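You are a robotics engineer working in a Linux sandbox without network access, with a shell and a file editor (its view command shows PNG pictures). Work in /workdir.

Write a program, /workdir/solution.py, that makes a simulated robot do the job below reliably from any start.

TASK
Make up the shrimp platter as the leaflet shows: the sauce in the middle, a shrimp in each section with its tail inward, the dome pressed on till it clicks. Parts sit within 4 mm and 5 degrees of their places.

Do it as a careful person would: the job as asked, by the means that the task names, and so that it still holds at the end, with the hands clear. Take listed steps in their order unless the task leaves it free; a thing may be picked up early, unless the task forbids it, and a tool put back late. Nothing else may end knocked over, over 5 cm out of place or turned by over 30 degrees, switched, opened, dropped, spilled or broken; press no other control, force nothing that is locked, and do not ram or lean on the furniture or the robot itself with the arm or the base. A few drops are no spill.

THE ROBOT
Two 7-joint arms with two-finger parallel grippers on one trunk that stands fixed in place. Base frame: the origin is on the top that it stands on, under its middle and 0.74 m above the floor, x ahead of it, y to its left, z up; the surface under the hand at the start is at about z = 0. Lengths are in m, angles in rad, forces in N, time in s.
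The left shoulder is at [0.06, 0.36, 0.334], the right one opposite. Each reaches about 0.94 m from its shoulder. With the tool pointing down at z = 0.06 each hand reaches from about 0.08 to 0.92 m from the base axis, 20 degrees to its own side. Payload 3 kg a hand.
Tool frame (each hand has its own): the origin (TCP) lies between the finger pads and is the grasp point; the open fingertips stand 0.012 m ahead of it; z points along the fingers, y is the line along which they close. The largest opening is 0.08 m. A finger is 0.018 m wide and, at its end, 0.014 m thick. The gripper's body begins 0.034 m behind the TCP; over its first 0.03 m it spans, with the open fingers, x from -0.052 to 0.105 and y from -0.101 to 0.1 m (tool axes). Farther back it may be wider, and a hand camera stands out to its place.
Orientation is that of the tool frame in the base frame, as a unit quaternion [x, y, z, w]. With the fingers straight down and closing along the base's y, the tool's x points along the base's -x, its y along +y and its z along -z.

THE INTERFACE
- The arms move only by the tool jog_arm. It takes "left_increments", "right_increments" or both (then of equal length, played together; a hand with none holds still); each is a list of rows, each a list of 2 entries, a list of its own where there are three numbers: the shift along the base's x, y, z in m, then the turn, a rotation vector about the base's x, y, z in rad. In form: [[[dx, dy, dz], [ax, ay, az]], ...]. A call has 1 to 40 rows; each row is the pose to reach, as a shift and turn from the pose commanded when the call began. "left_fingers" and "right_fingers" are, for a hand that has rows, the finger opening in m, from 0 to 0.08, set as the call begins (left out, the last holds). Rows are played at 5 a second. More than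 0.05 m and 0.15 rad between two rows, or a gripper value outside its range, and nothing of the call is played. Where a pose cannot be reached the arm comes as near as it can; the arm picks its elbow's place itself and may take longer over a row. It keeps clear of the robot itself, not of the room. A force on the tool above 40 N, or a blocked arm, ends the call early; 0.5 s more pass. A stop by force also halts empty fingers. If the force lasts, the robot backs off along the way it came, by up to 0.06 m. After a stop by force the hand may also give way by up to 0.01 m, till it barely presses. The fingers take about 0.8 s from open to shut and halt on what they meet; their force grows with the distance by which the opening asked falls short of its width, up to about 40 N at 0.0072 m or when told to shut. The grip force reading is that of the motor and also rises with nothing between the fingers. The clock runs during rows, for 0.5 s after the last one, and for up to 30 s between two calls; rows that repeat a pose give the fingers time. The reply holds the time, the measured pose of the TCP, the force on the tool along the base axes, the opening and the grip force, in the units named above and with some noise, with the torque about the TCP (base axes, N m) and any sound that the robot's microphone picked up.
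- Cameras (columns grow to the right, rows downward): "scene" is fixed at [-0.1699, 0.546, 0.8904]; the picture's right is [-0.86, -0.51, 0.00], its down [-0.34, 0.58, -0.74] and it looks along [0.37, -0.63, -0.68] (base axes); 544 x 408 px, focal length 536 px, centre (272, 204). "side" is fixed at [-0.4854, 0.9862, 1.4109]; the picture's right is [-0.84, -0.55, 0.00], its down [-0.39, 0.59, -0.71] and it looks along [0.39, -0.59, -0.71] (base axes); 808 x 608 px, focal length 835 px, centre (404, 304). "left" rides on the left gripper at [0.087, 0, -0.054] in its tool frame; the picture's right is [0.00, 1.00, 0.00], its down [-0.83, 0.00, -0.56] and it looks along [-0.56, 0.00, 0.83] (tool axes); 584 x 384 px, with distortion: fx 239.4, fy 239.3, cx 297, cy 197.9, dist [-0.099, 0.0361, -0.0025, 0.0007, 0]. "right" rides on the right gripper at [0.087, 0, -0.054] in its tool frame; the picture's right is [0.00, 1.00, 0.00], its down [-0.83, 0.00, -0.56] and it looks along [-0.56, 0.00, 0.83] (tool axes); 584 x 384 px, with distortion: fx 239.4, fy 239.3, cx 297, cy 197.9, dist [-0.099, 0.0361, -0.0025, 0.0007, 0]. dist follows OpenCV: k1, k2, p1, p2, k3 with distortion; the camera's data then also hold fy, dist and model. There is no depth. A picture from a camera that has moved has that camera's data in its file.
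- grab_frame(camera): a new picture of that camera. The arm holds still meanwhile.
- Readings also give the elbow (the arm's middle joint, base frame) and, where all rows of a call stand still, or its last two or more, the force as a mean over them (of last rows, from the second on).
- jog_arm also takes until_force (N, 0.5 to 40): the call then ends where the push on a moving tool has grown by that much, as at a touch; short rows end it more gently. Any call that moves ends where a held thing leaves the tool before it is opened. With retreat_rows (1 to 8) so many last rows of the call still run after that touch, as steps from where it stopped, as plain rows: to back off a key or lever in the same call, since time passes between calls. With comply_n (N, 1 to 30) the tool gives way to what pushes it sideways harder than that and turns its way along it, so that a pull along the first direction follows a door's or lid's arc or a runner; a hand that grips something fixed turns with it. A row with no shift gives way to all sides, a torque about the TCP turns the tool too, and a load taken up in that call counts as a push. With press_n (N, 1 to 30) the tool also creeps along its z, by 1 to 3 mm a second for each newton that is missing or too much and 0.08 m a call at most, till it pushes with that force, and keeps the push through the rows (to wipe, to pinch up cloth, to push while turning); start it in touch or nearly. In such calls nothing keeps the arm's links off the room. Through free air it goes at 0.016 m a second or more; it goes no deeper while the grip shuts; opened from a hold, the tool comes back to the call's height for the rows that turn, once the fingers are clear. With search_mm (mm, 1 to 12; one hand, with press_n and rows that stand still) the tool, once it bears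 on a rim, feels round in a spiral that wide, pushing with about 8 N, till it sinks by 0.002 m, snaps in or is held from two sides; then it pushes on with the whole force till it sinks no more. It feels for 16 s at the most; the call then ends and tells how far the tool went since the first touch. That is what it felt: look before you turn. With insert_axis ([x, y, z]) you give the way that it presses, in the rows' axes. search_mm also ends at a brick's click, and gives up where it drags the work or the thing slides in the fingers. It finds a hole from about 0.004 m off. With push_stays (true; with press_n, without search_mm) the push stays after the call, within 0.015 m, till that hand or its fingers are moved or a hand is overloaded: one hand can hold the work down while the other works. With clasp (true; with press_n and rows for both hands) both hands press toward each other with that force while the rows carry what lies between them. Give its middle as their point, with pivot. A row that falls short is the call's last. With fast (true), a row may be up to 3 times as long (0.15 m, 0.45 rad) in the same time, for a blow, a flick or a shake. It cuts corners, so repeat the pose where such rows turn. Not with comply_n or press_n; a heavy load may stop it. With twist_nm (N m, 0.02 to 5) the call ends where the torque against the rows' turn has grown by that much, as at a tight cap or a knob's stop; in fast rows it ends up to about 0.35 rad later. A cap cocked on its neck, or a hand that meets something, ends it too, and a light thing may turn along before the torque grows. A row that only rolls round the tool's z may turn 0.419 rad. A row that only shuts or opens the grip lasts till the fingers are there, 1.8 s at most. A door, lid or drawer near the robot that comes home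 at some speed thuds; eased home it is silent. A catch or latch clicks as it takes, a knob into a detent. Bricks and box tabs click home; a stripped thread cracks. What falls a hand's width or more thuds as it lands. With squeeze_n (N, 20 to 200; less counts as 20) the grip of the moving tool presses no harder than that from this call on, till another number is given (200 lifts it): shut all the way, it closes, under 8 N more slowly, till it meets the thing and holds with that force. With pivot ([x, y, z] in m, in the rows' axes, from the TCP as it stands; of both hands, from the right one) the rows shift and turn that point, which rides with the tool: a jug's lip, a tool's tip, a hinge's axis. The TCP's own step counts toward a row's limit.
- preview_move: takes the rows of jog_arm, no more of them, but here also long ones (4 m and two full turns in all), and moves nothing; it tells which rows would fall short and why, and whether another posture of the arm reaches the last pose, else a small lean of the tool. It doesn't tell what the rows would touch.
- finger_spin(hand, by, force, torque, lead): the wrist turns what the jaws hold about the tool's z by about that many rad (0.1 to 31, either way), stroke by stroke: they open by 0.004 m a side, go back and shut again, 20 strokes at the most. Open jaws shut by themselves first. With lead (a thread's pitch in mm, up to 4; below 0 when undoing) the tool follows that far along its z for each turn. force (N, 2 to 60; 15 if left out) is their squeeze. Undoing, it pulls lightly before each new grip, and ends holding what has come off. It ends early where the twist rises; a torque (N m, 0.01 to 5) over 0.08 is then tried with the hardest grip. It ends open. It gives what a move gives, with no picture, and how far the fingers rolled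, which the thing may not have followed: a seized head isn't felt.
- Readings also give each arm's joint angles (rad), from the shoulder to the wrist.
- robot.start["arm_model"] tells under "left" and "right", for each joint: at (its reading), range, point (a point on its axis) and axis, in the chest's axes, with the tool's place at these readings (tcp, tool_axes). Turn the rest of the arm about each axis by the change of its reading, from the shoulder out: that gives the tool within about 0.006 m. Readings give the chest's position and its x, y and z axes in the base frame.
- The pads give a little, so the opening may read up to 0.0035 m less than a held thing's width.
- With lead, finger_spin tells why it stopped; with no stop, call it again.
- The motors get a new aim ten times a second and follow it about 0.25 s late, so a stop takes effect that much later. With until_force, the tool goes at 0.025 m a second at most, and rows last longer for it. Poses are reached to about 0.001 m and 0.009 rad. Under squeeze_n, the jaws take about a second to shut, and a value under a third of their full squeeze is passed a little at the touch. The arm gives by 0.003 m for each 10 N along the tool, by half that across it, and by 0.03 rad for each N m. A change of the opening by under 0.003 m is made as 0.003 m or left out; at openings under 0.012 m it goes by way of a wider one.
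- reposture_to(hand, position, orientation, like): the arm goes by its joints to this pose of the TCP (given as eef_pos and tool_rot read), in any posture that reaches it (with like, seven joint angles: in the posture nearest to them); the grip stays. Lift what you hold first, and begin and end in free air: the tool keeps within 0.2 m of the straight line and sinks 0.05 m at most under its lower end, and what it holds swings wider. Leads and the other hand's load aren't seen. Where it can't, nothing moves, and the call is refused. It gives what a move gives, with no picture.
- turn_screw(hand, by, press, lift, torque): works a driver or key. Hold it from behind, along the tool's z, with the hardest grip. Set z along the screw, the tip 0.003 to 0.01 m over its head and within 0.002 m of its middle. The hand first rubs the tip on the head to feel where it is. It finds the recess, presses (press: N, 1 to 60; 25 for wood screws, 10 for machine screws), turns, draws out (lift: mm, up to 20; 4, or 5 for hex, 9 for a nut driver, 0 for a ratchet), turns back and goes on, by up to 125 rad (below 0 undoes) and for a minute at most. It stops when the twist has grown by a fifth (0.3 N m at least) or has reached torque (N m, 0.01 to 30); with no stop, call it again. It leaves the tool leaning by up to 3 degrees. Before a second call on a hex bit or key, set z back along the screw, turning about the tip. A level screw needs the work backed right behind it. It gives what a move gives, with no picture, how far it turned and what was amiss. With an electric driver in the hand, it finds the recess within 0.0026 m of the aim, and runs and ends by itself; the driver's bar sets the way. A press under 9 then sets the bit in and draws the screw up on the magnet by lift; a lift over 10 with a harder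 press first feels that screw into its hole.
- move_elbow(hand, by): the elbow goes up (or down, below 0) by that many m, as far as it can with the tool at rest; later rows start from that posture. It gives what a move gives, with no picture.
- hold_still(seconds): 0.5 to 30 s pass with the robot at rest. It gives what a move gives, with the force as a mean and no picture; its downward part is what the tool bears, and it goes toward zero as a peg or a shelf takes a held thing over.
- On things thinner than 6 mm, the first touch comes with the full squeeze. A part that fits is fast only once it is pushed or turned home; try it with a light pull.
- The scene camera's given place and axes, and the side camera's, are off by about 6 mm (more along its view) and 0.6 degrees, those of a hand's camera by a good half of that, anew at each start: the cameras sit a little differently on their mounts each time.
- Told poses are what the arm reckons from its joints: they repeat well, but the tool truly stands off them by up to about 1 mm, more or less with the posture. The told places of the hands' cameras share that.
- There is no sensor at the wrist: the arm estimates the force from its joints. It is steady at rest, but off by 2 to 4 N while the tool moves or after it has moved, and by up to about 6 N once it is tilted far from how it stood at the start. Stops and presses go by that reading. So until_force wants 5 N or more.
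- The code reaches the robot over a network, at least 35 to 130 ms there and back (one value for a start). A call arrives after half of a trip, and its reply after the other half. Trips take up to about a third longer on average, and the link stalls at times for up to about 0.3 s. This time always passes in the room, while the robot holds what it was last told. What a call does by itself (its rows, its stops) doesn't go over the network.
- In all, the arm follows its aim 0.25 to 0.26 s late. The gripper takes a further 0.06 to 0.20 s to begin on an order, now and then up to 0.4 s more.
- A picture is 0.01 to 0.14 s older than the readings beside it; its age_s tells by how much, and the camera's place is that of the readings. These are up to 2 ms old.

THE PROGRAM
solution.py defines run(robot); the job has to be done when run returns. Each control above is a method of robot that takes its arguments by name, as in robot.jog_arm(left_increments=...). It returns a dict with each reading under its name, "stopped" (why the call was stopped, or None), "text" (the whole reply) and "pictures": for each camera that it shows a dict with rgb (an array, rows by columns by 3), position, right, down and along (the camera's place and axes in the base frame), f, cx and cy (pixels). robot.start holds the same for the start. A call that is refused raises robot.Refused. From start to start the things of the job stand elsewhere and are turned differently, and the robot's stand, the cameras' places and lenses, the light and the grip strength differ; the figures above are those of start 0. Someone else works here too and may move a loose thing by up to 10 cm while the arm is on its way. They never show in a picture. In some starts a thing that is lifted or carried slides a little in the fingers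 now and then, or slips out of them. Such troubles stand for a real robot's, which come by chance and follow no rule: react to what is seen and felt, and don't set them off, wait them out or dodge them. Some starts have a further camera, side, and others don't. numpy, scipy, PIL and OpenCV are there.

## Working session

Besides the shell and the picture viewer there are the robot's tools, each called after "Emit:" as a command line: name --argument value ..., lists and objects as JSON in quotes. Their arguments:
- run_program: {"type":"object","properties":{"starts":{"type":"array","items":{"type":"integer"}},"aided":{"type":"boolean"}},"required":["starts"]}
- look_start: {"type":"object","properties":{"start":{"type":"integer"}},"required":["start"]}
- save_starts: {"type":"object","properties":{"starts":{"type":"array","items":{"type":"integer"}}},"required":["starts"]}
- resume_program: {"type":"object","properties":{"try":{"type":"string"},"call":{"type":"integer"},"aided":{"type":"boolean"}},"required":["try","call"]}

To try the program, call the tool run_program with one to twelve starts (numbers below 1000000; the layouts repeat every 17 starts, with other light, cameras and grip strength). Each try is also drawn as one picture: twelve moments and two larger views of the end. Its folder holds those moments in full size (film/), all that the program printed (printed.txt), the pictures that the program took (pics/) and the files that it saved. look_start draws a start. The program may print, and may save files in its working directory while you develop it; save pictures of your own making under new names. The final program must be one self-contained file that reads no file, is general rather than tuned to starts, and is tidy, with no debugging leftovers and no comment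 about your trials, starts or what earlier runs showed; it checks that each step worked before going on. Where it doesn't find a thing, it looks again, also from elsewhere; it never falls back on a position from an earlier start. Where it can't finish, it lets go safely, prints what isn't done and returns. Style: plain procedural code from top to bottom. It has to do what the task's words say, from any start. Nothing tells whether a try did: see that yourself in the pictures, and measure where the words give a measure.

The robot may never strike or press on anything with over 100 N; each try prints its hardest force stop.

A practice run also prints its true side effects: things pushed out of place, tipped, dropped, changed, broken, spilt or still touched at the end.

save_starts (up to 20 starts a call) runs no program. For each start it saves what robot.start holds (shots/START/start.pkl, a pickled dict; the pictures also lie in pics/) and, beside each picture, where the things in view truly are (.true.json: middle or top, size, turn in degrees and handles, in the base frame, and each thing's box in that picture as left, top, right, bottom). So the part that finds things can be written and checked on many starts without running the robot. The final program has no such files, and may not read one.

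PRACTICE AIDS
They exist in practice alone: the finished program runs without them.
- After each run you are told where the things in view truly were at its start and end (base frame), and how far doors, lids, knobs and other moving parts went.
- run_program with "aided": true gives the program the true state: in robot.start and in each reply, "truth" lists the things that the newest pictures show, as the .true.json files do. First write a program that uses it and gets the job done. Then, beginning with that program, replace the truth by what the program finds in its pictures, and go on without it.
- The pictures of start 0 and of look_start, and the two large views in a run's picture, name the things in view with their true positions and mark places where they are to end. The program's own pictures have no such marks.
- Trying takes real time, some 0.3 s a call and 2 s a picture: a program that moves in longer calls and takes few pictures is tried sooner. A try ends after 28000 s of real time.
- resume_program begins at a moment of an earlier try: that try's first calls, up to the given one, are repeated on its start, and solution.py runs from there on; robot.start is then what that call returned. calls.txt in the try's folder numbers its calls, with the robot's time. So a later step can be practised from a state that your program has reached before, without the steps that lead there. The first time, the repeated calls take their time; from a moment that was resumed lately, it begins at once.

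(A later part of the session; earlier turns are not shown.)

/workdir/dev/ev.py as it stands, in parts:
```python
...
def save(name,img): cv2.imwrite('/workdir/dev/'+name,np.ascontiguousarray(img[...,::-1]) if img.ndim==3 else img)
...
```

Emit:
run_program --starts '[912,913,914,915,916,919,921,925,936,938,942,955]'

```text
start 912: the program ran to its end; ended at 720 s after 481 calls; force stops 0; side effects: none; picture: runs/061_start912/film.png
truly, at the start (base frame, m): blue shrimp platter middle [0.408, 0.282, 0.012], turned -97.0 degrees; cocktail sauce cup middle [0.49, 0.078, 0.026], turned -176.0 degrees; cooked shrimp middle [0.24, -0.085, 0.016], turned -80.0 degrees; cooked shrimp middle [0.265, 0.031, 0.016], turned -179.0 degrees; cooked shrimp middle [0.35, -0.15, 0.013], turned -1.0 degrees; cooked shrimp middle [0.38, -0.016, 0.016], turned -43.0 degrees; cooked shrimp middle [0.06, 0.173, 0.008], turned 21.0 degrees; cooked shrimp middle [0.466, -0.022, 0.016], turned 100.0 degrees; cooked shrimp middle [0.432, -0.158, 0.012], turned -103.0 degrees; cooked shrimp middle [0.502, -0.201, 0.008], turned 176.0 degrees; clear platter dome middle [0.348, 0.585, 0.042], turned 91.0 degrees; shrimp platter leaflet middle [0.647, -0.11, 0.133], turned -90.0 degrees; blue cutting board middle [0.358, -0.01, 0.004], turned -90.0 degrees; chicken piece middle [0.367, -0.21, 0.02], turned -97.0 degrees
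truly, at the end (base frame, m): blue shrimp platter middle [0.407, 0.282, 0.012], turned -97.0 degrees; cocktail sauce cup middle [0.408, 0.282, 0.025], turned 94.0 degrees; cooked shrimp middle [0.4, 0.196, 0.015], turned -97.0 degrees; cooked shrimp middle [0.415, 0.368, 0.015], turned 82.0 degrees; cooked shrimp middle [0.463, 0.216, 0.015], turned -52.0 degrees; cooked shrimp middle [0.475, 0.338, 0.015], turned 39.0 degrees; cooked shrimp middle [0.341, 0.226, 0.015], turned -142.0 degrees; cooked shrimp middle [0.493, 0.275, 0.015], turned -6.0 degrees; cooked shrimp middle [0.352, 0.349, 0.015], turned 130.0 degrees; cooked shrimp middle [0.321, 0.29, 0.015], turned 172.0 degrees; clear platter dome middle [0.407, 0.282, 0.056], turned 91.0 degrees; blue cutting board middle [0.358, -0.01, 0.004], turned -90.0 degrees
The shrimp platter is made up and its dome has clicked home.

start 913: the program ran to its end; ended at 676 s after 456 calls; force stops 0; side effects: none; picture: runs/061_start913/film.png
truly, at the start (base frame, m): blue shrimp platter middle [0.255, 0.15, 0.012], turned 178.0 degrees; cocktail sauce cup middle [0.467, -0.05, 0.023], turned 25.0 degrees; cooked shrimp middle [0.343, -0.109, 0.016], turned -113.0 degrees; cooked shrimp middle [0.181, -0.038, 0.008], turned -172.0 degrees; cooked shrimp middle [0.185, -0.162, 0.008], turned -157.0 degrees; cooked shrimp middle [0.268, -0.283, 0.016], turned 91.0 degrees; cooked shrimp middle [0.451, 0.036, 0.008], turned 168.0 degrees; cooked shrimp middle [0.393, -0.308, 0.016], turned 124.0 degrees; cooked shrimp middle [0.206, -0.26, 0.012], turned 113.0 degrees; cooked shrimp middle [0.507, -0.302, 0.014], turned 103.0 degrees; clear platter dome middle [0.304, 0.449, 0.042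], turned 6.0 degrees; shrimp platter leaflet middle [0.642, -0.315, 0.133], turned -90.0 degrees; blue cutting board middle [0.36, -0.191, 0.004], turned -90.0 degrees
truly, at the end (base frame, m): blue shrimp platter middle [0.255, 0.15, 0.012], turned 178.0 degrees; cocktail sauce cup middle [0.255, 0.151, 0.025], turned 26.0 degrees; cooked shrimp middle [0.317, 0.211, 0.015], turned 42.0 degrees; cooked shrimp middle [0.256, 0.237, 0.015], turned 89.0 degrees; cooked shrimp middle [0.255, 0.063, 0.015], turned -92.0 degrees; cooked shrimp middle [0.315, 0.088, 0.015], turned -46.0 degrees; cooked shrimp middle [0.195, 0.212, 0.015], turned 133.0 degrees; cooked shrimp middle [0.342, 0.149, 0.015], turned -2.0 degrees; cooked shrimp middle [0.168, 0.152, 0.015], turned 178.0 degrees; cooked shrimp middle [0.192, 0.089, 0.015], turned -139.0 degrees; clear platter dome middle [0.255, 0.15, 0.056], turned 6.0 degrees; blue cutting board middle [0.36, -0.191, 0.004], turned -90.0 degrees
truly, parts that move: third window sash turns from 0 (shut) to 80 (open) degrees: 0 at the start, 0 to 0 on the way, 0 at the end; small cooker dial turns from 0 (shut) to 180 (open) degrees: 0 at the start, 0 to 0 on the way, 0 at the end
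The shrimp platter is made up and its dome has clicked home.

start 914: the program ran to its end; ended at 849 s after 542 calls; force stops 0; side effects: none; picture: runs/061_start914/film.png
truly, at the start (base frame, m): blue shrimp platter middle [0.382, 0.137, 0.012], turned -86.0 degrees; cocktail sauce cup middle [0.407, -0.088, 0.026], turned -178.0 degrees; cooked shrimp middle [0.208, -0.084, 0.016], turned 14.0 degrees; cooked shrimp middle [0.097, 0.087, 0.008], turned -14.0 degrees; cooked shrimp middle [0.189, -0.274, 0.014], turned 13.0 degrees; cooked shrimp middle [0.472, -0.322, 0.008], turned 15.0 degrees; cooked shrimp middle [0.216, -0.159, 0.016], turned 144.0 degrees; cooked shrimp middle [0.34, -0.255, 0.016], turned -11.0 degrees; cooked shrimp middle [0.451, -0.164, 0.016], turned 4.0 degrees; cooked shrimp middle [0.492, -0.231, 0.012], turned -95.0 degrees; clear platter dome middle [0.334, 0.448, 0.042], turned 89.0 degrees; shrimp platter leaflet middle [0.639, -0.259, 0.133], turned -91.0 degrees; blue cutting board middle [0.34, -0.174, 0.004], turned -91.0 degrees; chicken piece middle [0.367, -0.36, 0.02], turned -97.0 degrees; celery piece middle [0.306, -0.36, 0.017], turned -75.0 degrees; chicken piece middle [0.367, -0.421, 0.02], turned -71.0 degrees
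truly, at the end (base frame, m): blue shrimp platter middle [0.383, 0.136, 0.012], turned -85.0 degrees; cocktail sauce cup middle [0.383, 0.137, 0.025], turned 93.0 degrees; cooked shrimp middle [0.329, 0.069, 0.015], turned -133.0 degrees; cooked shrimp middle [0.315, 0.191, 0.015], turned 141.0 degrees; cooked shrimp middle [0.392, 0.05, 0.015], turned -82.0 degrees; cooked shrimp middle [0.373, 0.222, 0.015], turned 95.0 degrees; cooked shrimp middle [0.298, 0.127, 0.015], turned -174.0 degrees; cooked shrimp middle [0.437, 0.204, 0.015], turned 48.0 degrees; cooked shrimp middle [0.47, 0.147, 0.015], turned 3.0 degrees; cooked shrimp middle [0.452, 0.083, 0.015], turned -42.0 degrees; clear platter dome middle [0.383, 0.136, 0.056], turned 89.0 degrees; blue cutting board middle [0.34, -0.174, 0.004], turned -91.0 degrees
truly, parts that move: third window sash turns from 0 (shut) to 80 (open) degrees: 0 at the start, 0 to 0 on the way, 0 at the end
the shrimp has slipped out of the fingers; looking again
The shrimp platter is made up and its dome has clicked home.

start 915: the program ran to its end; ended at 713 s after 451 calls; force stops 0; side effects: none; picture: runs/061_start915/film.png
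truly, at the start (base frame, m): blue shrimp platter middle [0.347, 0.181, 0.012], turned -91.0 degrees; cocktail sauce cup middle [0.27, -0.14, 0.026], turned -135.0 degrees; cooked shrimp middle [0.216, -0.03, 0.012], turned 172.0 degrees; cooked shrimp middle [0.463, -0.193, 0.016], turned 71.0 degrees; cooked shrimp middle [0.079, -0.201, 0.008], turned -131.0 degrees; cooked shrimp middle [0.441, -0.028, 0.016], turned -3.0 degrees; cooked shrimp middle [0.389, -0.146, 0.016], turned 13.0 degrees; cooked shrimp middle [0.358, -0.245, 0.014], turned -59.0 degrees; cooked shrimp middle [0.594, 0.145, 0.008], turned -124.0 degrees; cooked shrimp middle [0.475, -0.307, 0.008], turned -4.0 degrees; clear platter dome middle [0.425, 0.538, 0.042], turned 41.0 degrees; shrimp platter leaflet middle [0.642, -0.215, 0.133], turned -90.0 degrees; blue cutting board middle [0.383, -0.107, 0.004], turned -87.0 degrees; chicken piece middle [0.367, -0.31, 0.02], turned -97.0 degrees; chicken piece middle [0.367, -0.371, 0.02], turned -71.0 degrees; celery piece middle [0.306, -0.31, 0.017], turned -75.0 degrees
truly, at the end (base frame, m): blue shrimp platter middle [0.347, 0.181, 0.012], turned -91.0 degrees; cocktail sauce cup middle [0.347, 0.181, 0.025], turned 135.0 degrees; cooked shrimp middle [0.41, 0.119, 0.015], turned -45.0 degrees; cooked shrimp middle [0.347, 0.267, 0.015], turned 90.0 degrees; cooked shrimp middle [0.284, 0.242, 0.015], turned 132.0 degrees; cooked shrimp middle [0.434, 0.182, 0.015], turned 0.0 degrees; cooked shrimp middle [0.408, 0.242, 0.015], turned 45.0 degrees; cooked shrimp middle [0.287, 0.119, 0.015], turned -135.0 degrees; cooked shrimp middle [0.26, 0.18, 0.015], turned 179.0 degrees; cooked shrimp middle [0.348, 0.094, 0.015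], turned -91.0 degrees; clear platter dome middle [0.347, 0.181, 0.056], turned 41.0 degrees; blue cutting board middle [0.383, -0.107, 0.004], turned -87.0 degrees
truly, parts that move: third window sash turns from 0 (shut) to 80 (open) degrees: 0 at the start, 0 to 0 on the way, 0 at the end
the shrimp has slipped out of the fingers; looking again
The shrimp platter is made up and its dome has clicked home.

start 916: the program ran to its end; ended at 813 s after 524 calls; force stops 0; side effects: none; picture: runs/061_start916/film.png
truly, at the start (base frame, m): blue shrimp platter middle [0.347, 0.292, 0.012], turned -98.0 degrees; cocktail sauce cup middle [0.477, -0.097, 0.026], turned 34.0 degrees; cooked shrimp middle [0.269, 0.075, 0.016], turned -20.0 degrees; cooked shrimp middle [0.268, -0.008, 0.016], turned 20.0 degrees; cooked shrimp middle [0.216, -0.12, 0.016], turned -179.0 degrees; cooked shrimp middle [0.409, 0.091, 0.016], turned 177.0 degrees; cooked shrimp middle [0.358, -0.008, 0.016], turned 10.0 degrees; cooked shrimp middle [0.344, -0.105, 0.016], turned 12.0 degrees; cooked shrimp middle [0.485, 0.055, 0.016], turned -145.0 degrees; cooked shrimp middle [0.078, 0.107, 0.008], turned 38.0 degrees; clear platter dome middle [0.222, 0.591, 0.042], turned 89.0 degrees; shrimp platter leaflet middle [0.636, -0.109, 0.133], turned -90.0 degrees; blue cutting board middle [0.358, -0.01, 0.004], turned -90.0 degrees; chicken piece middle [0.367, -0.21, 0.02], turned -97.0 degrees
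truly, at the end (base frame, m): blue shrimp platter middle [0.347, 0.292, 0.012], turned -98.0 degrees; cocktail sauce cup middle [0.348, 0.291, 0.025], turned 124.0 degrees; cooked shrimp middle [0.402, 0.224, 0.015], turned -54.0 degrees; cooked shrimp middle [0.415, 0.346, 0.015], turned 37.0 degrees; cooked shrimp middle [0.338, 0.206, 0.015], turned -97.0 degrees; cooked shrimp middle [0.28, 0.238, 0.015], turned -145.0 degrees; cooked shrimp middle [0.357, 0.377, 0.015], turned 81.0 degrees; cooked shrimp middle [0.434, 0.282, 0.015], turned -8.0 degrees; cooked shrimp middle [0.262, 0.301, 0.015], turned 172.0 degrees; cooked shrimp middle [0.293, 0.361, 0.015], turned 128.0 degrees; clear platter dome middle [0.347, 0.292, 0.056], turned 89.0 degrees; blue cutting board middle [0.358, -0.01, 0.004], turned -90.0 degrees
truly, parts that move: small cooker dial turns from 0 (shut) to 180 (open) degrees: 0 at the start, 0 to 0 on the way, 0 at the end
the shrimp has slipped out of the fingers; looking again
stopped (left hand): the held thing left the tool; the commanded pose is now the measured one; looking again
The shrimp platter is made up and its dome has clicked home.

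start 919: the program ran to its end; ended at 1281 s after 796 calls; force stops 0; side effects: none; picture: runs/061_start919/film.png
truly, at the start (base frame, m): blue shrimp platter middle [0.538, 0.19, 0.012], turned 92.0 degrees; cocktail sauce cup middle [0.448, -0.027, 0.026], turned -90.0 degrees; cooked shrimp middle [0.253, 0.266, 0.008], turned -2.0 degrees; cooked shrimp middle [0.101, -0.021, 0.008], turned 129.0 degrees; cooked shrimp middle [0.22, -0.239, 0.013], turned 175.0 degrees; cooked shrimp middle [0.35, 0.2, 0.008], turned 110.0 degrees; cooked shrimp middle [0.514, -0.14, 0.012], turned -89.0 degrees; cooked shrimp middle [0.479, -0.252, 0.012], turned 173.0 degrees; cooked shrimp middle [0.277, 0.097, 0.008], turned -113.0 degrees; cooked shrimp middle [0.358, -0.182, 0.016], turned -110.0 degrees; clear platter dome middle [0.284, 0.488, 0.042], turned 84.0 degrees; shrimp platter leaflet middle [0.651, -0.191, 0.133], turned -91.0 degrees; blue cutting board middle [0.358, -0.11, 0.004], turned -90.0 degrees; chicken piece middle [0.367, -0.31, 0.02], turned -97.0 degrees
truly, at the end (base frame, m): blue shrimp platter middle [0.538, 0.191, 0.012], turned 91.0 degrees; cocktail sauce cup middle [0.539, 0.191, 0.025], turned 90.0 degrees; cooked shrimp middle [0.603, 0.134, 0.015], turned -43.0 degrees; cooked shrimp middle [0.624, 0.196, 0.015], turned 1.0 degrees; cooked shrimp middle [0.481, 0.126, 0.015], turned -135.0 degrees; cooked shrimp middle [0.596, 0.256, 0.015], turned 46.0 degrees; cooked shrimp middle [0.474, 0.248, 0.015], turned 136.0 degrees; cooked shrimp middle [0.452, 0.185, 0.015], turned -180.0 degrees; cooked shrimp middle [0.543, 0.105, 0.015], turned -88.0 degrees; cooked shrimp middle [0.533, 0.277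, 0.015], turned 92.0 degrees; clear platter dome middle [0.538, 0.191, 0.056], turned 152.0 degrees; blue cutting board middle [0.358, -0.11, 0.004], turned -90.0 degrees; shrimp platter leaflet middle [0.651, -0.191, 0.133], turned -91.0 degrees
truly, parts that move: third window sash turns from 0 (shut) to 80 (open) degrees: 0 at the start, 0 to 0 on the way, 0 at the end
the shrimp is not where it was seen; looking again
the shrimp is not where it was seen; looking again
the platter is not where it was seen; looking again
The shrimp platter is made up and its dome has clicked home.

start 921: the program ran to its end; ended at 616 s after 422 calls; force stops 0; side effects: none; picture: runs/061_start921/film.png
truly, at the start (base frame, m): blue shrimp platter middle [0.269, 0.2, 0.012], turned 88.0 degrees; cocktail sauce cup middle [0.203, -0.083, 0.026], turned 27.0 degrees; cooked shrimp middle [0.405, -0.343, 0.008], turned -166.0 degrees; cooked shrimp middle [0.371, 0.011, 0.008], turned -162.0 degrees; cooked shrimp middle [0.242, 0.005, 0.008], turned 152.0 degrees; cooked shrimp middle [0.469, 0.2, 0.008], turned 16.0 degrees; cooked shrimp middle [0.4, -0.185, 0.016], turned 107.0 degrees; cooked shrimp middle [0.034, -0.186, 0.008], turned 167.0 degrees; cooked shrimp middle [0.485, 0.009, 0.008], turned -43.0 degrees; cooked shrimp middle [0.3, -0.225, 0.016], turned -31.0 degrees; clear platter dome middle [0.354, 0.514, 0.042], turned 7.0 degrees; shrimp platter leaflet middle [0.592, -0.265, 0.133], turned -90.0 degrees; blue cutting board middle [0.308, -0.16, 0.004], turned -90.0 degrees; chicken piece middle [0.317, -0.36, 0.02], turned -97.0 degrees
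truly, at the end (base frame, m): blue shrimp platter middle [0.269, 0.2, 0.012], turned 88.0 degrees; cocktail sauce cup middle [0.268, 0.2, 0.025], turned 27.0 degrees; cooked shrimp middle [0.269, 0.113, 0.015], turned -92.0 degrees; cooked shrimp middle [0.208, 0.139, 0.015], turned -138.0 degrees; cooked shrimp middle [0.33, 0.262, 0.015], turned 44.0 degrees; cooked shrimp middle [0.268, 0.287, 0.015], turned 90.0 degrees; cooked shrimp middle [0.331, 0.137, 0.015], turned -44.0 degrees; cooked shrimp middle [0.181, 0.2, 0.015], turned 179.0 degrees; cooked shrimp middle [0.208, 0.261, 0.015], turned 135.0 degrees; cooked shrimp middle [0.357, 0.2, 0.015], turned -1.0 degrees; clear platter dome middle [0.269, 0.2, 0.056], turned -28.0 degrees; blue cutting board middle [0.308, -0.16, 0.004], turned -90.0 degrees
truly, parts that move: third window sash turns from 0 (shut) to 80 (open) degrees: 0 at the start, 0 to 0 on the way, 0 at the end
The shrimp platter is made up and its dome has clicked home.

start 925: the program ran to its end; ended at 659 s after 466 calls; force stops 0; side effects: none; picture: runs/061_start925/film.png
truly, at the start (base frame, m): blue shrimp platter middle [0.323, 0.133, 0.012], turned -91.0 degrees; cocktail sauce cup middle [0.44, -0.128, 0.026], turned 96.0 degrees; cooked shrimp middle [0.252, -0.144, 0.016], turned -146.0 degrees; cooked shrimp middle [0.052, -0.107, 0.008], turned 101.0 degrees; cooked shrimp middle [0.038, -0.233, 0.008], turned -14.0 degrees; cooked shrimp middle [0.297, -0.058, 0.016], turned -141.0 degrees; cooked shrimp middle [0.356, -0.167, 0.016], turned -108.0 degrees; cooked shrimp middle [0.345, -0.245, 0.016], turned -150.0 degrees; cooked shrimp middle [0.419, -0.329, 0.008], turned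 -37.0 degrees; cooked shrimp middle [0.453, -0.206, 0.014], turned -99.0 degrees; clear platter dome middle [0.413, 0.483, 0.042], turned -135.0 degrees; shrimp platter leaflet middle [0.59, -0.249, 0.133], turned -89.0 degrees; chicken piece middle [0.317, -0.36, 0.02], turned -97.0 degrees; chicken piece middle [0.317, -0.421, 0.02], turned -71.0 degrees; blue cutting board middle [0.308, -0.16, 0.004], turned -90.0 degrees; small glass lid middle [0.478, -0.575, 0.026], turned -90.0 degrees
truly, at the end (base frame, m): blue shrimp platter middle [0.323, 0.134, 0.012], turned -91.0 degrees; cocktail sauce cup middle [0.323, 0.134, 0.025], turned 6.0 degrees; cooked shrimp middle [0.41, 0.135, 0.015], turned -1.0 degrees; cooked shrimp middle [0.324, 0.048, 0.015], turned -92.0 degrees; cooked shrimp middle [0.236, 0.132, 0.015], turned 178.0 degrees; cooked shrimp middle [0.263, 0.073, 0.015], turned -135.0 degrees; cooked shrimp middle [0.384, 0.196, 0.015], turned 45.0 degrees; cooked shrimp middle [0.385, 0.074, 0.015], turned -45.0 degrees; cooked shrimp middle [0.261, 0.194, 0.015], turned 135.0 degrees; cooked shrimp middle [0.321, 0.219, 0.015], turned 90.0 degrees; clear platter dome middle [0.323, 0.134, 0.056], turned -135.0 degrees; blue cutting board middle [0.308, -0.16, 0.004], turned -90.0 degrees
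truly, parts that move: third window sash turns from 0 (shut) to 80 (open) degrees: 0 at the start, 0 to 0 on the way, 0 at the end
The shrimp platter is made up and its dome has clicked home.

start 936: the program ran to its end; ended at 865 s after 556 calls; force stops 0; side effects: none; picture: runs/061_start936/film.png
truly, at the start (base frame, m): blue shrimp platter middle [0.538, 0.19, 0.012], turned 92.0 degrees; cocktail sauce cup middle [0.448, -0.027, 0.026], turned -90.0 degrees; cooked shrimp middle [0.253, 0.266, 0.008], turned -2.0 degrees; cooked shrimp middle [0.101, -0.021, 0.008], turned 129.0 degrees; cooked shrimp middle [0.22, -0.239, 0.013], turned 175.0 degrees; cooked shrimp middle [0.35, 0.2, 0.008], turned 110.0 degrees; cooked shrimp middle [0.514, -0.14, 0.012], turned -89.0 degrees; cooked shrimp middle [0.479, -0.252, 0.012], turned 173.0 degrees; cooked shrimp middle [0.277, 0.097, 0.008], turned -113.0 degrees; cooked shrimp middle [0.358, -0.182, 0.016], turned -110.0 degrees; clear platter dome middle [0.284, 0.488, 0.042], turned 84.0 degrees; shrimp platter leaflet middle [0.651, -0.191, 0.133], turned -91.0 degrees; blue cutting board middle [0.358, -0.11, 0.004], turned -90.0 degrees
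truly, at the end (base frame, m): blue shrimp platter middle [0.538, 0.19, 0.012], turned 92.0 degrees; cocktail sauce cup middle [0.538, 0.19, 0.025], turned 90.0 degrees; cooked shrimp middle [0.603, 0.132, 0.015], turned -42.0 degrees; cooked shrimp middle [0.624, 0.194, 0.015], turned 4.0 degrees; cooked shrimp middle [0.542, 0.104, 0.015], turned -87.0 degrees; cooked shrimp middle [0.595, 0.255, 0.015], turned 47.0 degrees; cooked shrimp middle [0.533, 0.277, 0.015], turned 93.0 degrees; cooked shrimp middle [0.451, 0.185, 0.015], turned -177.0 degrees; cooked shrimp middle [0.48, 0.125, 0.015], turned -133.0 degrees; cooked shrimp middle [0.473, 0.247, 0.015], turned 136.0 degrees; clear platter dome middle [0.538, 0.19, 0.056], turned 153.0 degrees; blue cutting board middle [0.358, -0.11, 0.004], turned -90.0 degrees; shrimp platter leaflet middle [0.651, -0.191, 0.133], turned -91.0 degrees
stopped (left hand): the held thing left the tool; the commanded pose is now the measured one; looking again
The shrimp platter is made up and its dome has clicked home.

start 938: the program ran to its end; ended at 651 s after 425 calls; force stops 0; side effects: none; picture: runs/061_start938/film.png
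truly, at the start (base frame, m): blue shrimp platter middle [0.269, 0.2, 0.012], turned 88.0 degrees; cocktail sauce cup middle [0.203, -0.083, 0.026], turned 27.0 degrees; cooked shrimp middle [0.405, -0.343, 0.008], turned -166.0 degrees; cooked shrimp middle [0.371, 0.011, 0.008], turned -162.0 degrees; cooked shrimp middle [0.242, 0.005, 0.008], turned 152.0 degrees; cooked shrimp middle [0.469, 0.199, 0.008], turned 16.0 degrees; cooked shrimp middle [0.4, -0.185, 0.016], turned 107.0 degrees; cooked shrimp middle [0.034, -0.186, 0.008], turned 167.0 degrees; cooked shrimp middle [0.485, 0.009, 0.008], turned -43.0 degrees; cooked shrimp middle [0.3, -0.225, 0.016], turned -31.0 degrees; clear platter dome middle [0.354, 0.514, 0.042], turned 7.0 degrees; shrimp platter leaflet middle [0.592, -0.265, 0.133], turned -90.0 degrees; blue cutting board middle [0.308, -0.16, 0.004], turned -90.0 degrees
truly, at the end (base frame, m): blue shrimp platter middle [0.269, 0.2, 0.012], turned 88.0 degrees; cocktail sauce cup middle [0.269, 0.2, 0.025], turned 27.0 degrees; cooked shrimp middle [0.268, 0.114, 0.015], turned -94.0 degrees; cooked shrimp middle [0.207, 0.14, 0.015], turned -138.0 degrees; cooked shrimp middle [0.331, 0.262, 0.015], turned 44.0 degrees; cooked shrimp middle [0.182, 0.2, 0.015], turned 176.0 degrees; cooked shrimp middle [0.329, 0.139, 0.015], turned -46.0 degrees; cooked shrimp middle [0.27, 0.287, 0.015], turned 89.0 degrees; cooked shrimp middle [0.208, 0.262, 0.015], turned 135.0 degrees; cooked shrimp middle [0.355, 0.2, 0.015], turned -2.0 degrees; clear platter dome middle [0.269, 0.2, 0.056], turned 7.0 degrees; blue cutting board middle [0.308, -0.16, 0.004], turned -90.0 degrees
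truly, parts that move: third window sash turns from 0 (shut) to 80 (open) degrees: 0 at the start, 0 to 0 on the way, 0 at the end; treat box lid flap turns from 90 (shut) to 0 (open) degrees: 0 at the start, 0 to 0 on the way, 0 at the end
The shrimp platter is made up and its dome has clicked home.

start 942: the program ran to its end; ended at 681 s after 474 calls; force stops 0; side effects: none; picture: runs/061_start942/film.png
truly, at the start (base frame, m): blue shrimp platter middle [0.323, 0.133, 0.012], turned -91.0 degrees; cocktail sauce cup middle [0.44, -0.128, 0.026], turned 96.0 degrees; cooked shrimp middle [0.252, -0.144, 0.016], turned -146.0 degrees; cooked shrimp middle [0.052, -0.107, 0.008], turned 101.0 degrees; cooked shrimp middle [0.038, -0.233, 0.008], turned -14.0 degrees; cooked shrimp middle [0.297, -0.058, 0.016], turned -141.0 degrees; cooked shrimp middle [0.356, -0.167, 0.016], turned -108.0 degrees; cooked shrimp middle [0.345, -0.245, 0.016], turned -150.0 degrees; cooked shrimp middle [0.419, -0.329, 0.008], turned -37.0 degrees; cooked shrimp middle [0.453, -0.206, 0.014], turned -99.0 degrees; clear platter dome middle [0.413, 0.483, 0.042], turned -135.0 degrees; shrimp platter leaflet middle [0.59, -0.249, 0.133], turned -89.0 degrees; chicken piece middle [0.317, -0.36, 0.02], turned -97.0 degrees; chicken piece middle [0.317, -0.421, 0.02], turned -71.0 degrees; blue cutting board middle [0.308, -0.16, 0.004], turned -90.0 degrees; small glass lid middle [0.478, -0.575, 0.026], turned -90.0 degrees
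truly, at the end (base frame, m): blue shrimp platter middle [0.323, 0.133, 0.012], turned -91.0 degrees; cocktail sauce cup middle [0.321, 0.133, 0.025], turned 50.0 degrees; cooked shrimp middle [0.41, 0.134, 0.015], turned -1.0 degrees; cooked shrimp middle [0.323, 0.046, 0.015], turned -88.0 degrees; cooked shrimp middle [0.236, 0.133, 0.015], turned 176.0 degrees; cooked shrimp middle [0.263, 0.07, 0.015], turned -135.0 degrees; cooked shrimp middle [0.383, 0.195, 0.015], turned 45.0 degrees; cooked shrimp middle [0.385, 0.074, 0.015], turned -45.0 degrees; cooked shrimp middle [0.262, 0.195, 0.015], turned 138.0 degrees; cooked shrimp middle [0.322, 0.219, 0.015], turned 93.0 degrees; clear platter dome middle [0.323, 0.133, 0.056], turned -135.0 degrees; blue cutting board middle [0.308, -0.16, 0.004], turned -90.0 degrees
truly, parts that move: third window sash turns from 0 (shut) to 80 (open) degrees: 0 at the start, 0 to 0 on the way, 0 at the end
The shrimp platter is made up and its dome has clicked home.

start 955: the program ran to its end; ended at 840 s after 558 calls; force stops 0; side effects: none; picture: runs/061_start955/film.png
truly, at the start (base frame, m): blue shrimp platter middle [0.269, 0.2, 0.012], turned 88.0 degrees; cocktail sauce cup middle [0.203, -0.083, 0.026], turned 27.0 degrees; cooked shrimp middle [0.405, -0.343, 0.008], turned -166.0 degrees; cooked shrimp middle [0.371, 0.011, 0.008], turned -162.0 degrees; cooked shrimp middle [0.242, 0.005, 0.008], turned 152.0 degrees; cooked shrimp middle [0.469, 0.199, 0.008], turned 16.0 degrees; cooked shrimp middle [0.4, -0.185, 0.016], turned 107.0 degrees; cooked shrimp middle [0.034, -0.186, 0.008], turned 167.0 degrees; cooked shrimp middle [0.485, 0.009, 0.008], turned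 -43.0 degrees; cooked shrimp middle [0.3, -0.225, 0.016], turned -31.0 degrees; clear platter dome middle [0.354, 0.514, 0.042], turned 7.0 degrees; shrimp platter leaflet middle [0.592, -0.265, 0.133], turned -90.0 degrees; blue cutting board middle [0.308, -0.16, 0.004], turned -90.0 degrees; chicken piece middle [0.317, -0.36, 0.02], turned -97.0 degrees
truly, at the end (base frame, m): blue shrimp platter middle [0.269, 0.2, 0.012], turned 88.0 degrees; cocktail sauce cup middle [0.268, 0.199, 0.025], turned -153.0 degrees; cooked shrimp middle [0.269, 0.113, 0.015], turned -92.0 degrees; cooked shrimp middle [0.209, 0.138, 0.015], turned -139.0 degrees; cooked shrimp middle [0.33, 0.26, 0.015], turned 43.0 degrees; cooked shrimp middle [0.268, 0.287, 0.015], turned 87.0 degrees; cooked shrimp middle [0.33, 0.139, 0.015], turned -45.0 degrees; cooked shrimp middle [0.182, 0.199, 0.015], turned 179.0 degrees; cooked shrimp middle [0.209, 0.261, 0.015], turned 132.0 degrees; cooked shrimp middle [0.357, 0.201, 0.015], turned -4.0 degrees; clear platter dome middle [0.269, 0.2, 0.056], turned -28.0 degrees; blue cutting board middle [0.308, -0.16, 0.004], turned -90.0 degrees
truly, parts that move: third window sash turns from 0 (shut) to 80 (open) degrees: 0 at the start, 0 to 0 on the way, 0 at the end; small cooker dial turns from 0 (shut) to 180 (open) degrees: 0 at the start, 0 to 0 on the way, 0 at the end
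The shrimp platter is made up and its dome has clicked home.
```

```bash
cd /workdir/runs; for s in 901 903 910; do echo == $s; grep -v -E "^[0-9]+ [0-9.]+ s (jog_arm|reposture_to|hold_still|grab_frame|preview_move)$" 060_start$s/calls.txt | cut -c1-200 | head -20; done
```

```text
== 901
== 903
== 910
```

```bash
cd /workdir/dev; cat > j2.py <<'E'
from judge import judge as J
J(912,(.407,.282,-97),(.408,.282),[(.4,.196,-97),(.415,.368,82),(.463,.216,-52),(.475,.338,39),(.341,.226,-142),(.493,.275,-6),(.352,.349,130),(.321,.29,172)],(.407,.282))
J(913,(.255,.15,178),(.255,.151),[(.317,.211,42),(.256,.237,89),(.255,.063,-92),(.315,.088,-46),(.195,.212,133),(.342,.149,-2),(.168,.152,178),(.192,.089,-139)],(.255,.15))
J(914,(.383,.136,-85),(.383,.137),[(.329,.069,-133),(.315,.191,141),(.392,.05,-82),(.373,.222,95),(.298,.127,-174),(.437,.204,48),(.47,.147,3),(.452,.083,-42)],(.383,.136))
J(915,(.347,.181,-91),(.347,.181),[(.41,.119,-45),(.347,.267,90),(.284,.242,132),(.434,.182,0),(.408,.242,45),(.287,.119,-135),(.26,.18,179),(.348,.094,-91)],(.347,.181))
J(916,(.347,.292,-98),(.348,.291),[(.402,.224,-54),(.415,.346,37),(.338,.206,-97),(.28,.238,-145),(.357,.377,81),(.434,.282,-8),(.262,.301,172),(.293,.361,128)],(.347,.292))
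J(919,(.538,.191,91),(.539,.191),[(.603,.134,-43),(.624,.196,1),(.481,.126,-135),(.596,.256,46),(.474,.248,136),(.452,.185,-180),(.543,.105,-88),(.533,.277,92)],(.538,.191))
J(921,(.269,.2,88),(.268,.2),[(.269,.113,-92),(.208,.139,-138),(.33,.262,44),(.268,.287,90),(.331,.137,-44),(.181,.2,179),(.208,.261,135),(.357,.2,-1)],(.269,.2))
J(925,(.323,.134,-91),(.323,.134),[(.41,.135,-1),(.324,.048,-92),(.236,.132,178),(.263,.073,-135),(.384,.196,45),(.385,.074,-45),(.261,.194,135),(.321,.219,90)],(.323,.134))
J(936,(.538,.19,92),(.538,.19),[(.603,.132,-42),(.624,.194,4),(.542,.104,-87),(.595,.255,47),(.533,.277,93),(.451,.185,-177),(.48,.125,-133),(.473,.247,136)],(.538,.19))
J(938,(.269,.2,88),(.269,.2),[(.268,.114,-94),(.207,.14,-138),(.331,.262,44),(.182,.2,176),(.329,.139,-46),(.27,.287,89),(.208,.262,135),(.355,.2,-2)],(.269,.2))
J(942,(.323,.133,-91),(.321,.133),[(.41,.134,-1),(.323,.046,-88),(.236,.133,176),(.263,.07,-135),(.383,.195,45),(.385,.074,-45),(.262,.195,138),(.322,.219,93)],(.323,.133))
J(955,(.269,.2,88),(.268,.199),[(.269,.113,-92),(.209,.138,-139),(.33,.26,43),(.268,.287,87),(.33,.139,-45),(.182,.199,179),(.209,.261,132),(.357,.201,-4)],(.269,.2))
E
python3 j2.py; ls ../runs/061_start919/pics | wc -l; ls ../runs/061_start919/pics | head -8; tail -3 ../runs/061_start919/calls.txt
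```

```text
912 sections 8 worst 1.6 mm angles [0, -1, 0, 1, 0, 1, 2, -1] cup 1.0 dome 0.0
913 sections 8 worst 1.1 mm angles [-1, 1, 0, 1, 0, 0, 0, -2] cup 1.0 dome 0.0
914 sections 8 worst 1.8 mm angles [-3, 1, 3, 0, 1, -2, -2, -2] cup 1.0 dome 0.0
915 sections 8 worst 1.7 mm angles [1, 1, -2, 1, 1, 1, 0, 0] cup 0.0 dome 0.0
916 sections 8 worst 1.6 mm angles [-1, 0, 1, -2, -1, 0, 0, 1] cup 1.4 dome 0.0
919 sections 8 worst 2.6 mm angles [1, 0, -1, 0, 0, -1, 1, 1] cup 1.0 dome 0.0
921 sections 8 worst 2.0 mm angles [0, -1, 1, 2, 3, 1, 2, 1] cup 1.0 dome 0.0
925 sections 8 worst 2.3 mm angles [0, -1, -1, 1, 1, 1, 1, 1] cup 0.0 dome 0.0
936 sections 8 worst 1.2 mm angles [1, 2, 1, 0, 1, 1, 0, -1] cup 0.0 dome 0.0
938 sections 8 worst 1.4 mm angles [-2, -1, 1, -2, 1, 1, 2, 0] cup 0.0 dome 0.0
942 sections 8 worst 2.0 mm angles [0, 3, -3, 1, 1, 1, 4, 4] cup 2.0 dome 0.0
955 sections 8 worst 2.5 mm angles [0, -2, 0, -1, 2, 1, -1, -2] cup 1.4 dome 0.0
252
000_left.json
000_left.png
000_right.json
000_right.png
000_scene.json
000_scene.png
000_side.json
000_side.png
794 1280.0 s jog_arm
795 1281.0 s hold_still
796 1281.1 s grab_frame
```

View /workdir/runs/061_start919/film.png

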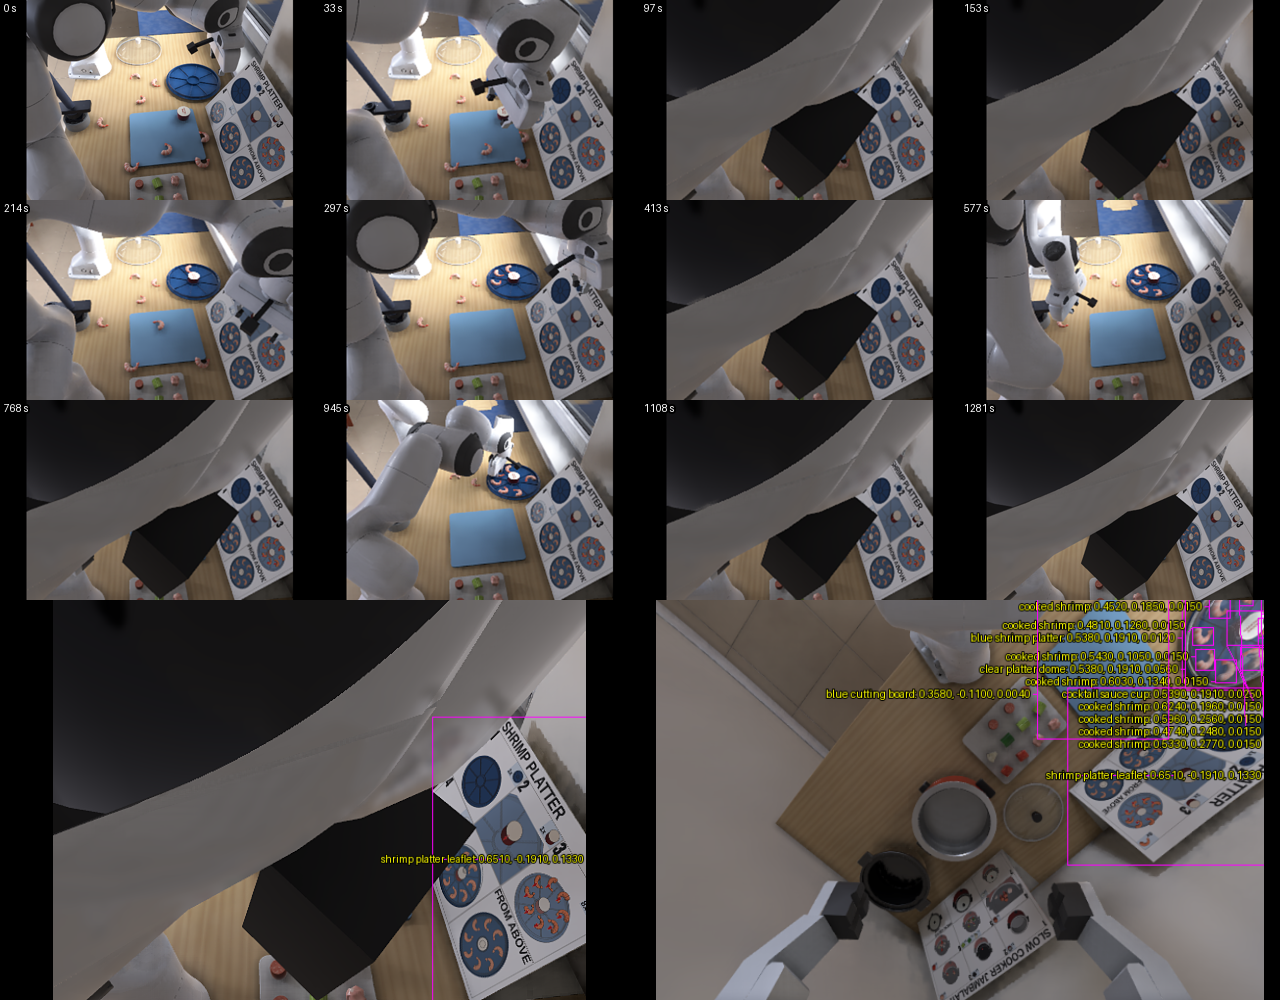

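```bash
cd /workdir/runs/061_start919; ls pics | grep png | tr '\n' ' '; echo; grep -n grab_frame calls.txt | awk '{printf "%s@%s ", $1,$2}' | sed 's/[0-9]*://g'; echo; cat pics/$(ls pics | grep json | sed -n 20p) | head -c 600
```

```text
000_left.png 000_right.png 000_scene.png 000_side.png 007_left.png 011_left.png 016_left.png 024_right.png 027_right.png 032_right.png 037_right.png 041_right.png 050_left.png 053_left.png 057_left.png 063_left.png 067_left.png 086_left.png 093_left.png 099_left.png 102_left.png 122_left.png 129_left.png 135_left.png 138_left.png 162_right.png 165_right.png 182_right.png 189_right.png 194_right.png 197_right.png 216_right.png 223_right.png 233_left.png 240_left.png 243_left.png 247_left.png 256_right.png 259_right.png 264_right.png 268_right.png 272_right.png 279_left.png 282_left.png 286_left.png 294_right.png 297_right.png 308_right.png 314_right.png 324_left.png 327_left.png 350_left.png 353_left.png 370_left.png 376_left.png 382_left.png 385_left.png 398_left.png 404_left.png 410_left.png 413_left.png 419_left.png 422_left.png 426_left.png 434_right.png 437_right.png 441_right.png 445_right.png 449_right.png 457_left.png 460_left.png 463_left.png 471_right.png 474_right.png 483_right.png 489_right.png 497_left.png 500_left.png 519_left.png 526_left.png 534_right.png 537_right.png 550_right.png 570_left.png 574_left.png 578_left.png 585_right.png 588_right.png 592_right.png 595_right.png 598_right.png 607_left.png 610_left.png 613_left.png 620_right.png 623_right.png 636_right.png 642_right.png 649_left.png 652_left.png 665_left.png 672_left.png 680_right.png 683_right.png 708_left.png 711_left.png 729_left.png 735_left.png 740_left.png 744_left.png 747_left.png 754_right.png 757_right.png 764_left.png 767_left.png 776_left.png 783_left.png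 788_left.png 791_left.png 794_left.png 800_right.png 803_right.png 813_left.png 816_left.png 838_left.png 854_left.png 
6@9.6 9@13.0 13@18.0 19@27.9 22@31.5 26@36.5 30@48.8 33@54.2 40@67.2 43@71.0 46@74.7 51@101.6 54@103.8 70@125.8 76@134.0 81@141.9 84@144.3 101@165.0 107@173.5 112@180.9 115@183.1 136@218.7 139@220.8 154@245.1 160@253.6 165@261.1 168@263.4 185@284.1 192@293.6 201@311.4 207@322.2 210@325.2 214@330.2 222@346.4 225@349.7 229@355.3 233@368.1 236@373.5 243@386.0 246@389.7 249@393.4 256@423.9 259@426.1 269@442.8 275@451.1 284@468.8 287@471.0 309@505.2 312@507.4 328@531.6 334@540.1 339@547.5 342@549.8 355@565.6 361@573.6 366@580.9 369@583.2 375@594.7 378@598.2 382@603.6 389@616.9 392@620.6 396@625.8 400@637.7 403@643.3 411@659.1 414@662.8 417@666.6 424@701.4 427@703.6 436@715.2 442@723.5 449@737.8 452@740.0 471@763.4 477@771.7 485@785.5 488@787.9 501@805.0 520@838.8 524@843.8 528@849.4 534@859.8 537@862.9 541@868.1 544@877.9 547@883.3 555@898.5 558@902.2 561@906.0 568@938.1 571@940.3 583@954.9 589@963.2 596@975.8 599@978.0 612@994.7 618@1002.9 626@1021.3 629@1023.6 653@1064.9 656@1067.0 674@1089.4 680@1098.2 685@1104.1 688@1107.9 691@1111.6 698@1122.2 701@1127.7 708@1148.0 711@1151.1 720@1162.7 726@1171.0 731@1177.8 734@1181.5 737@1185.3 743@1195.3 746@1201.5 755@1231.3 758@1233.5 780@1263.4 796@1281.1 
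{"position": [0.3888, -0.0991, 0.1483], "right": [0.9626, -0.271, -0.0021], "down": [-0.2226, -0.795, 0.5642], "along": [-0.1546, -0.5427, -0.8256], "f": 239.4, "cx": 297.0, "cy": 197.9, "fy": 239.3, "dist": [-0.099, 0.0361, -0.0025, 0.0007, 0], "model": "radial", "age_s": 0.019}
```

```bash
cd /workdir/runs/061_start919/pics; python3 - <<'E'
from PIL import Image, ImageDraw
n=['216_right','223_right','410_left','413_left','537_right','550_right']
im=Image.new('RGB',(584*2,384*3))
for i,k in enumerate(n):
    a=Image.open(k+'.png').convert('RGB'); ImageDraw.Draw(a).text((5,5),k,fill='red'); im.paste(a,((i%2)*584,(i//2)*384))
im.save('/tmp/v919.png')
E
```

```text
(no output)
```

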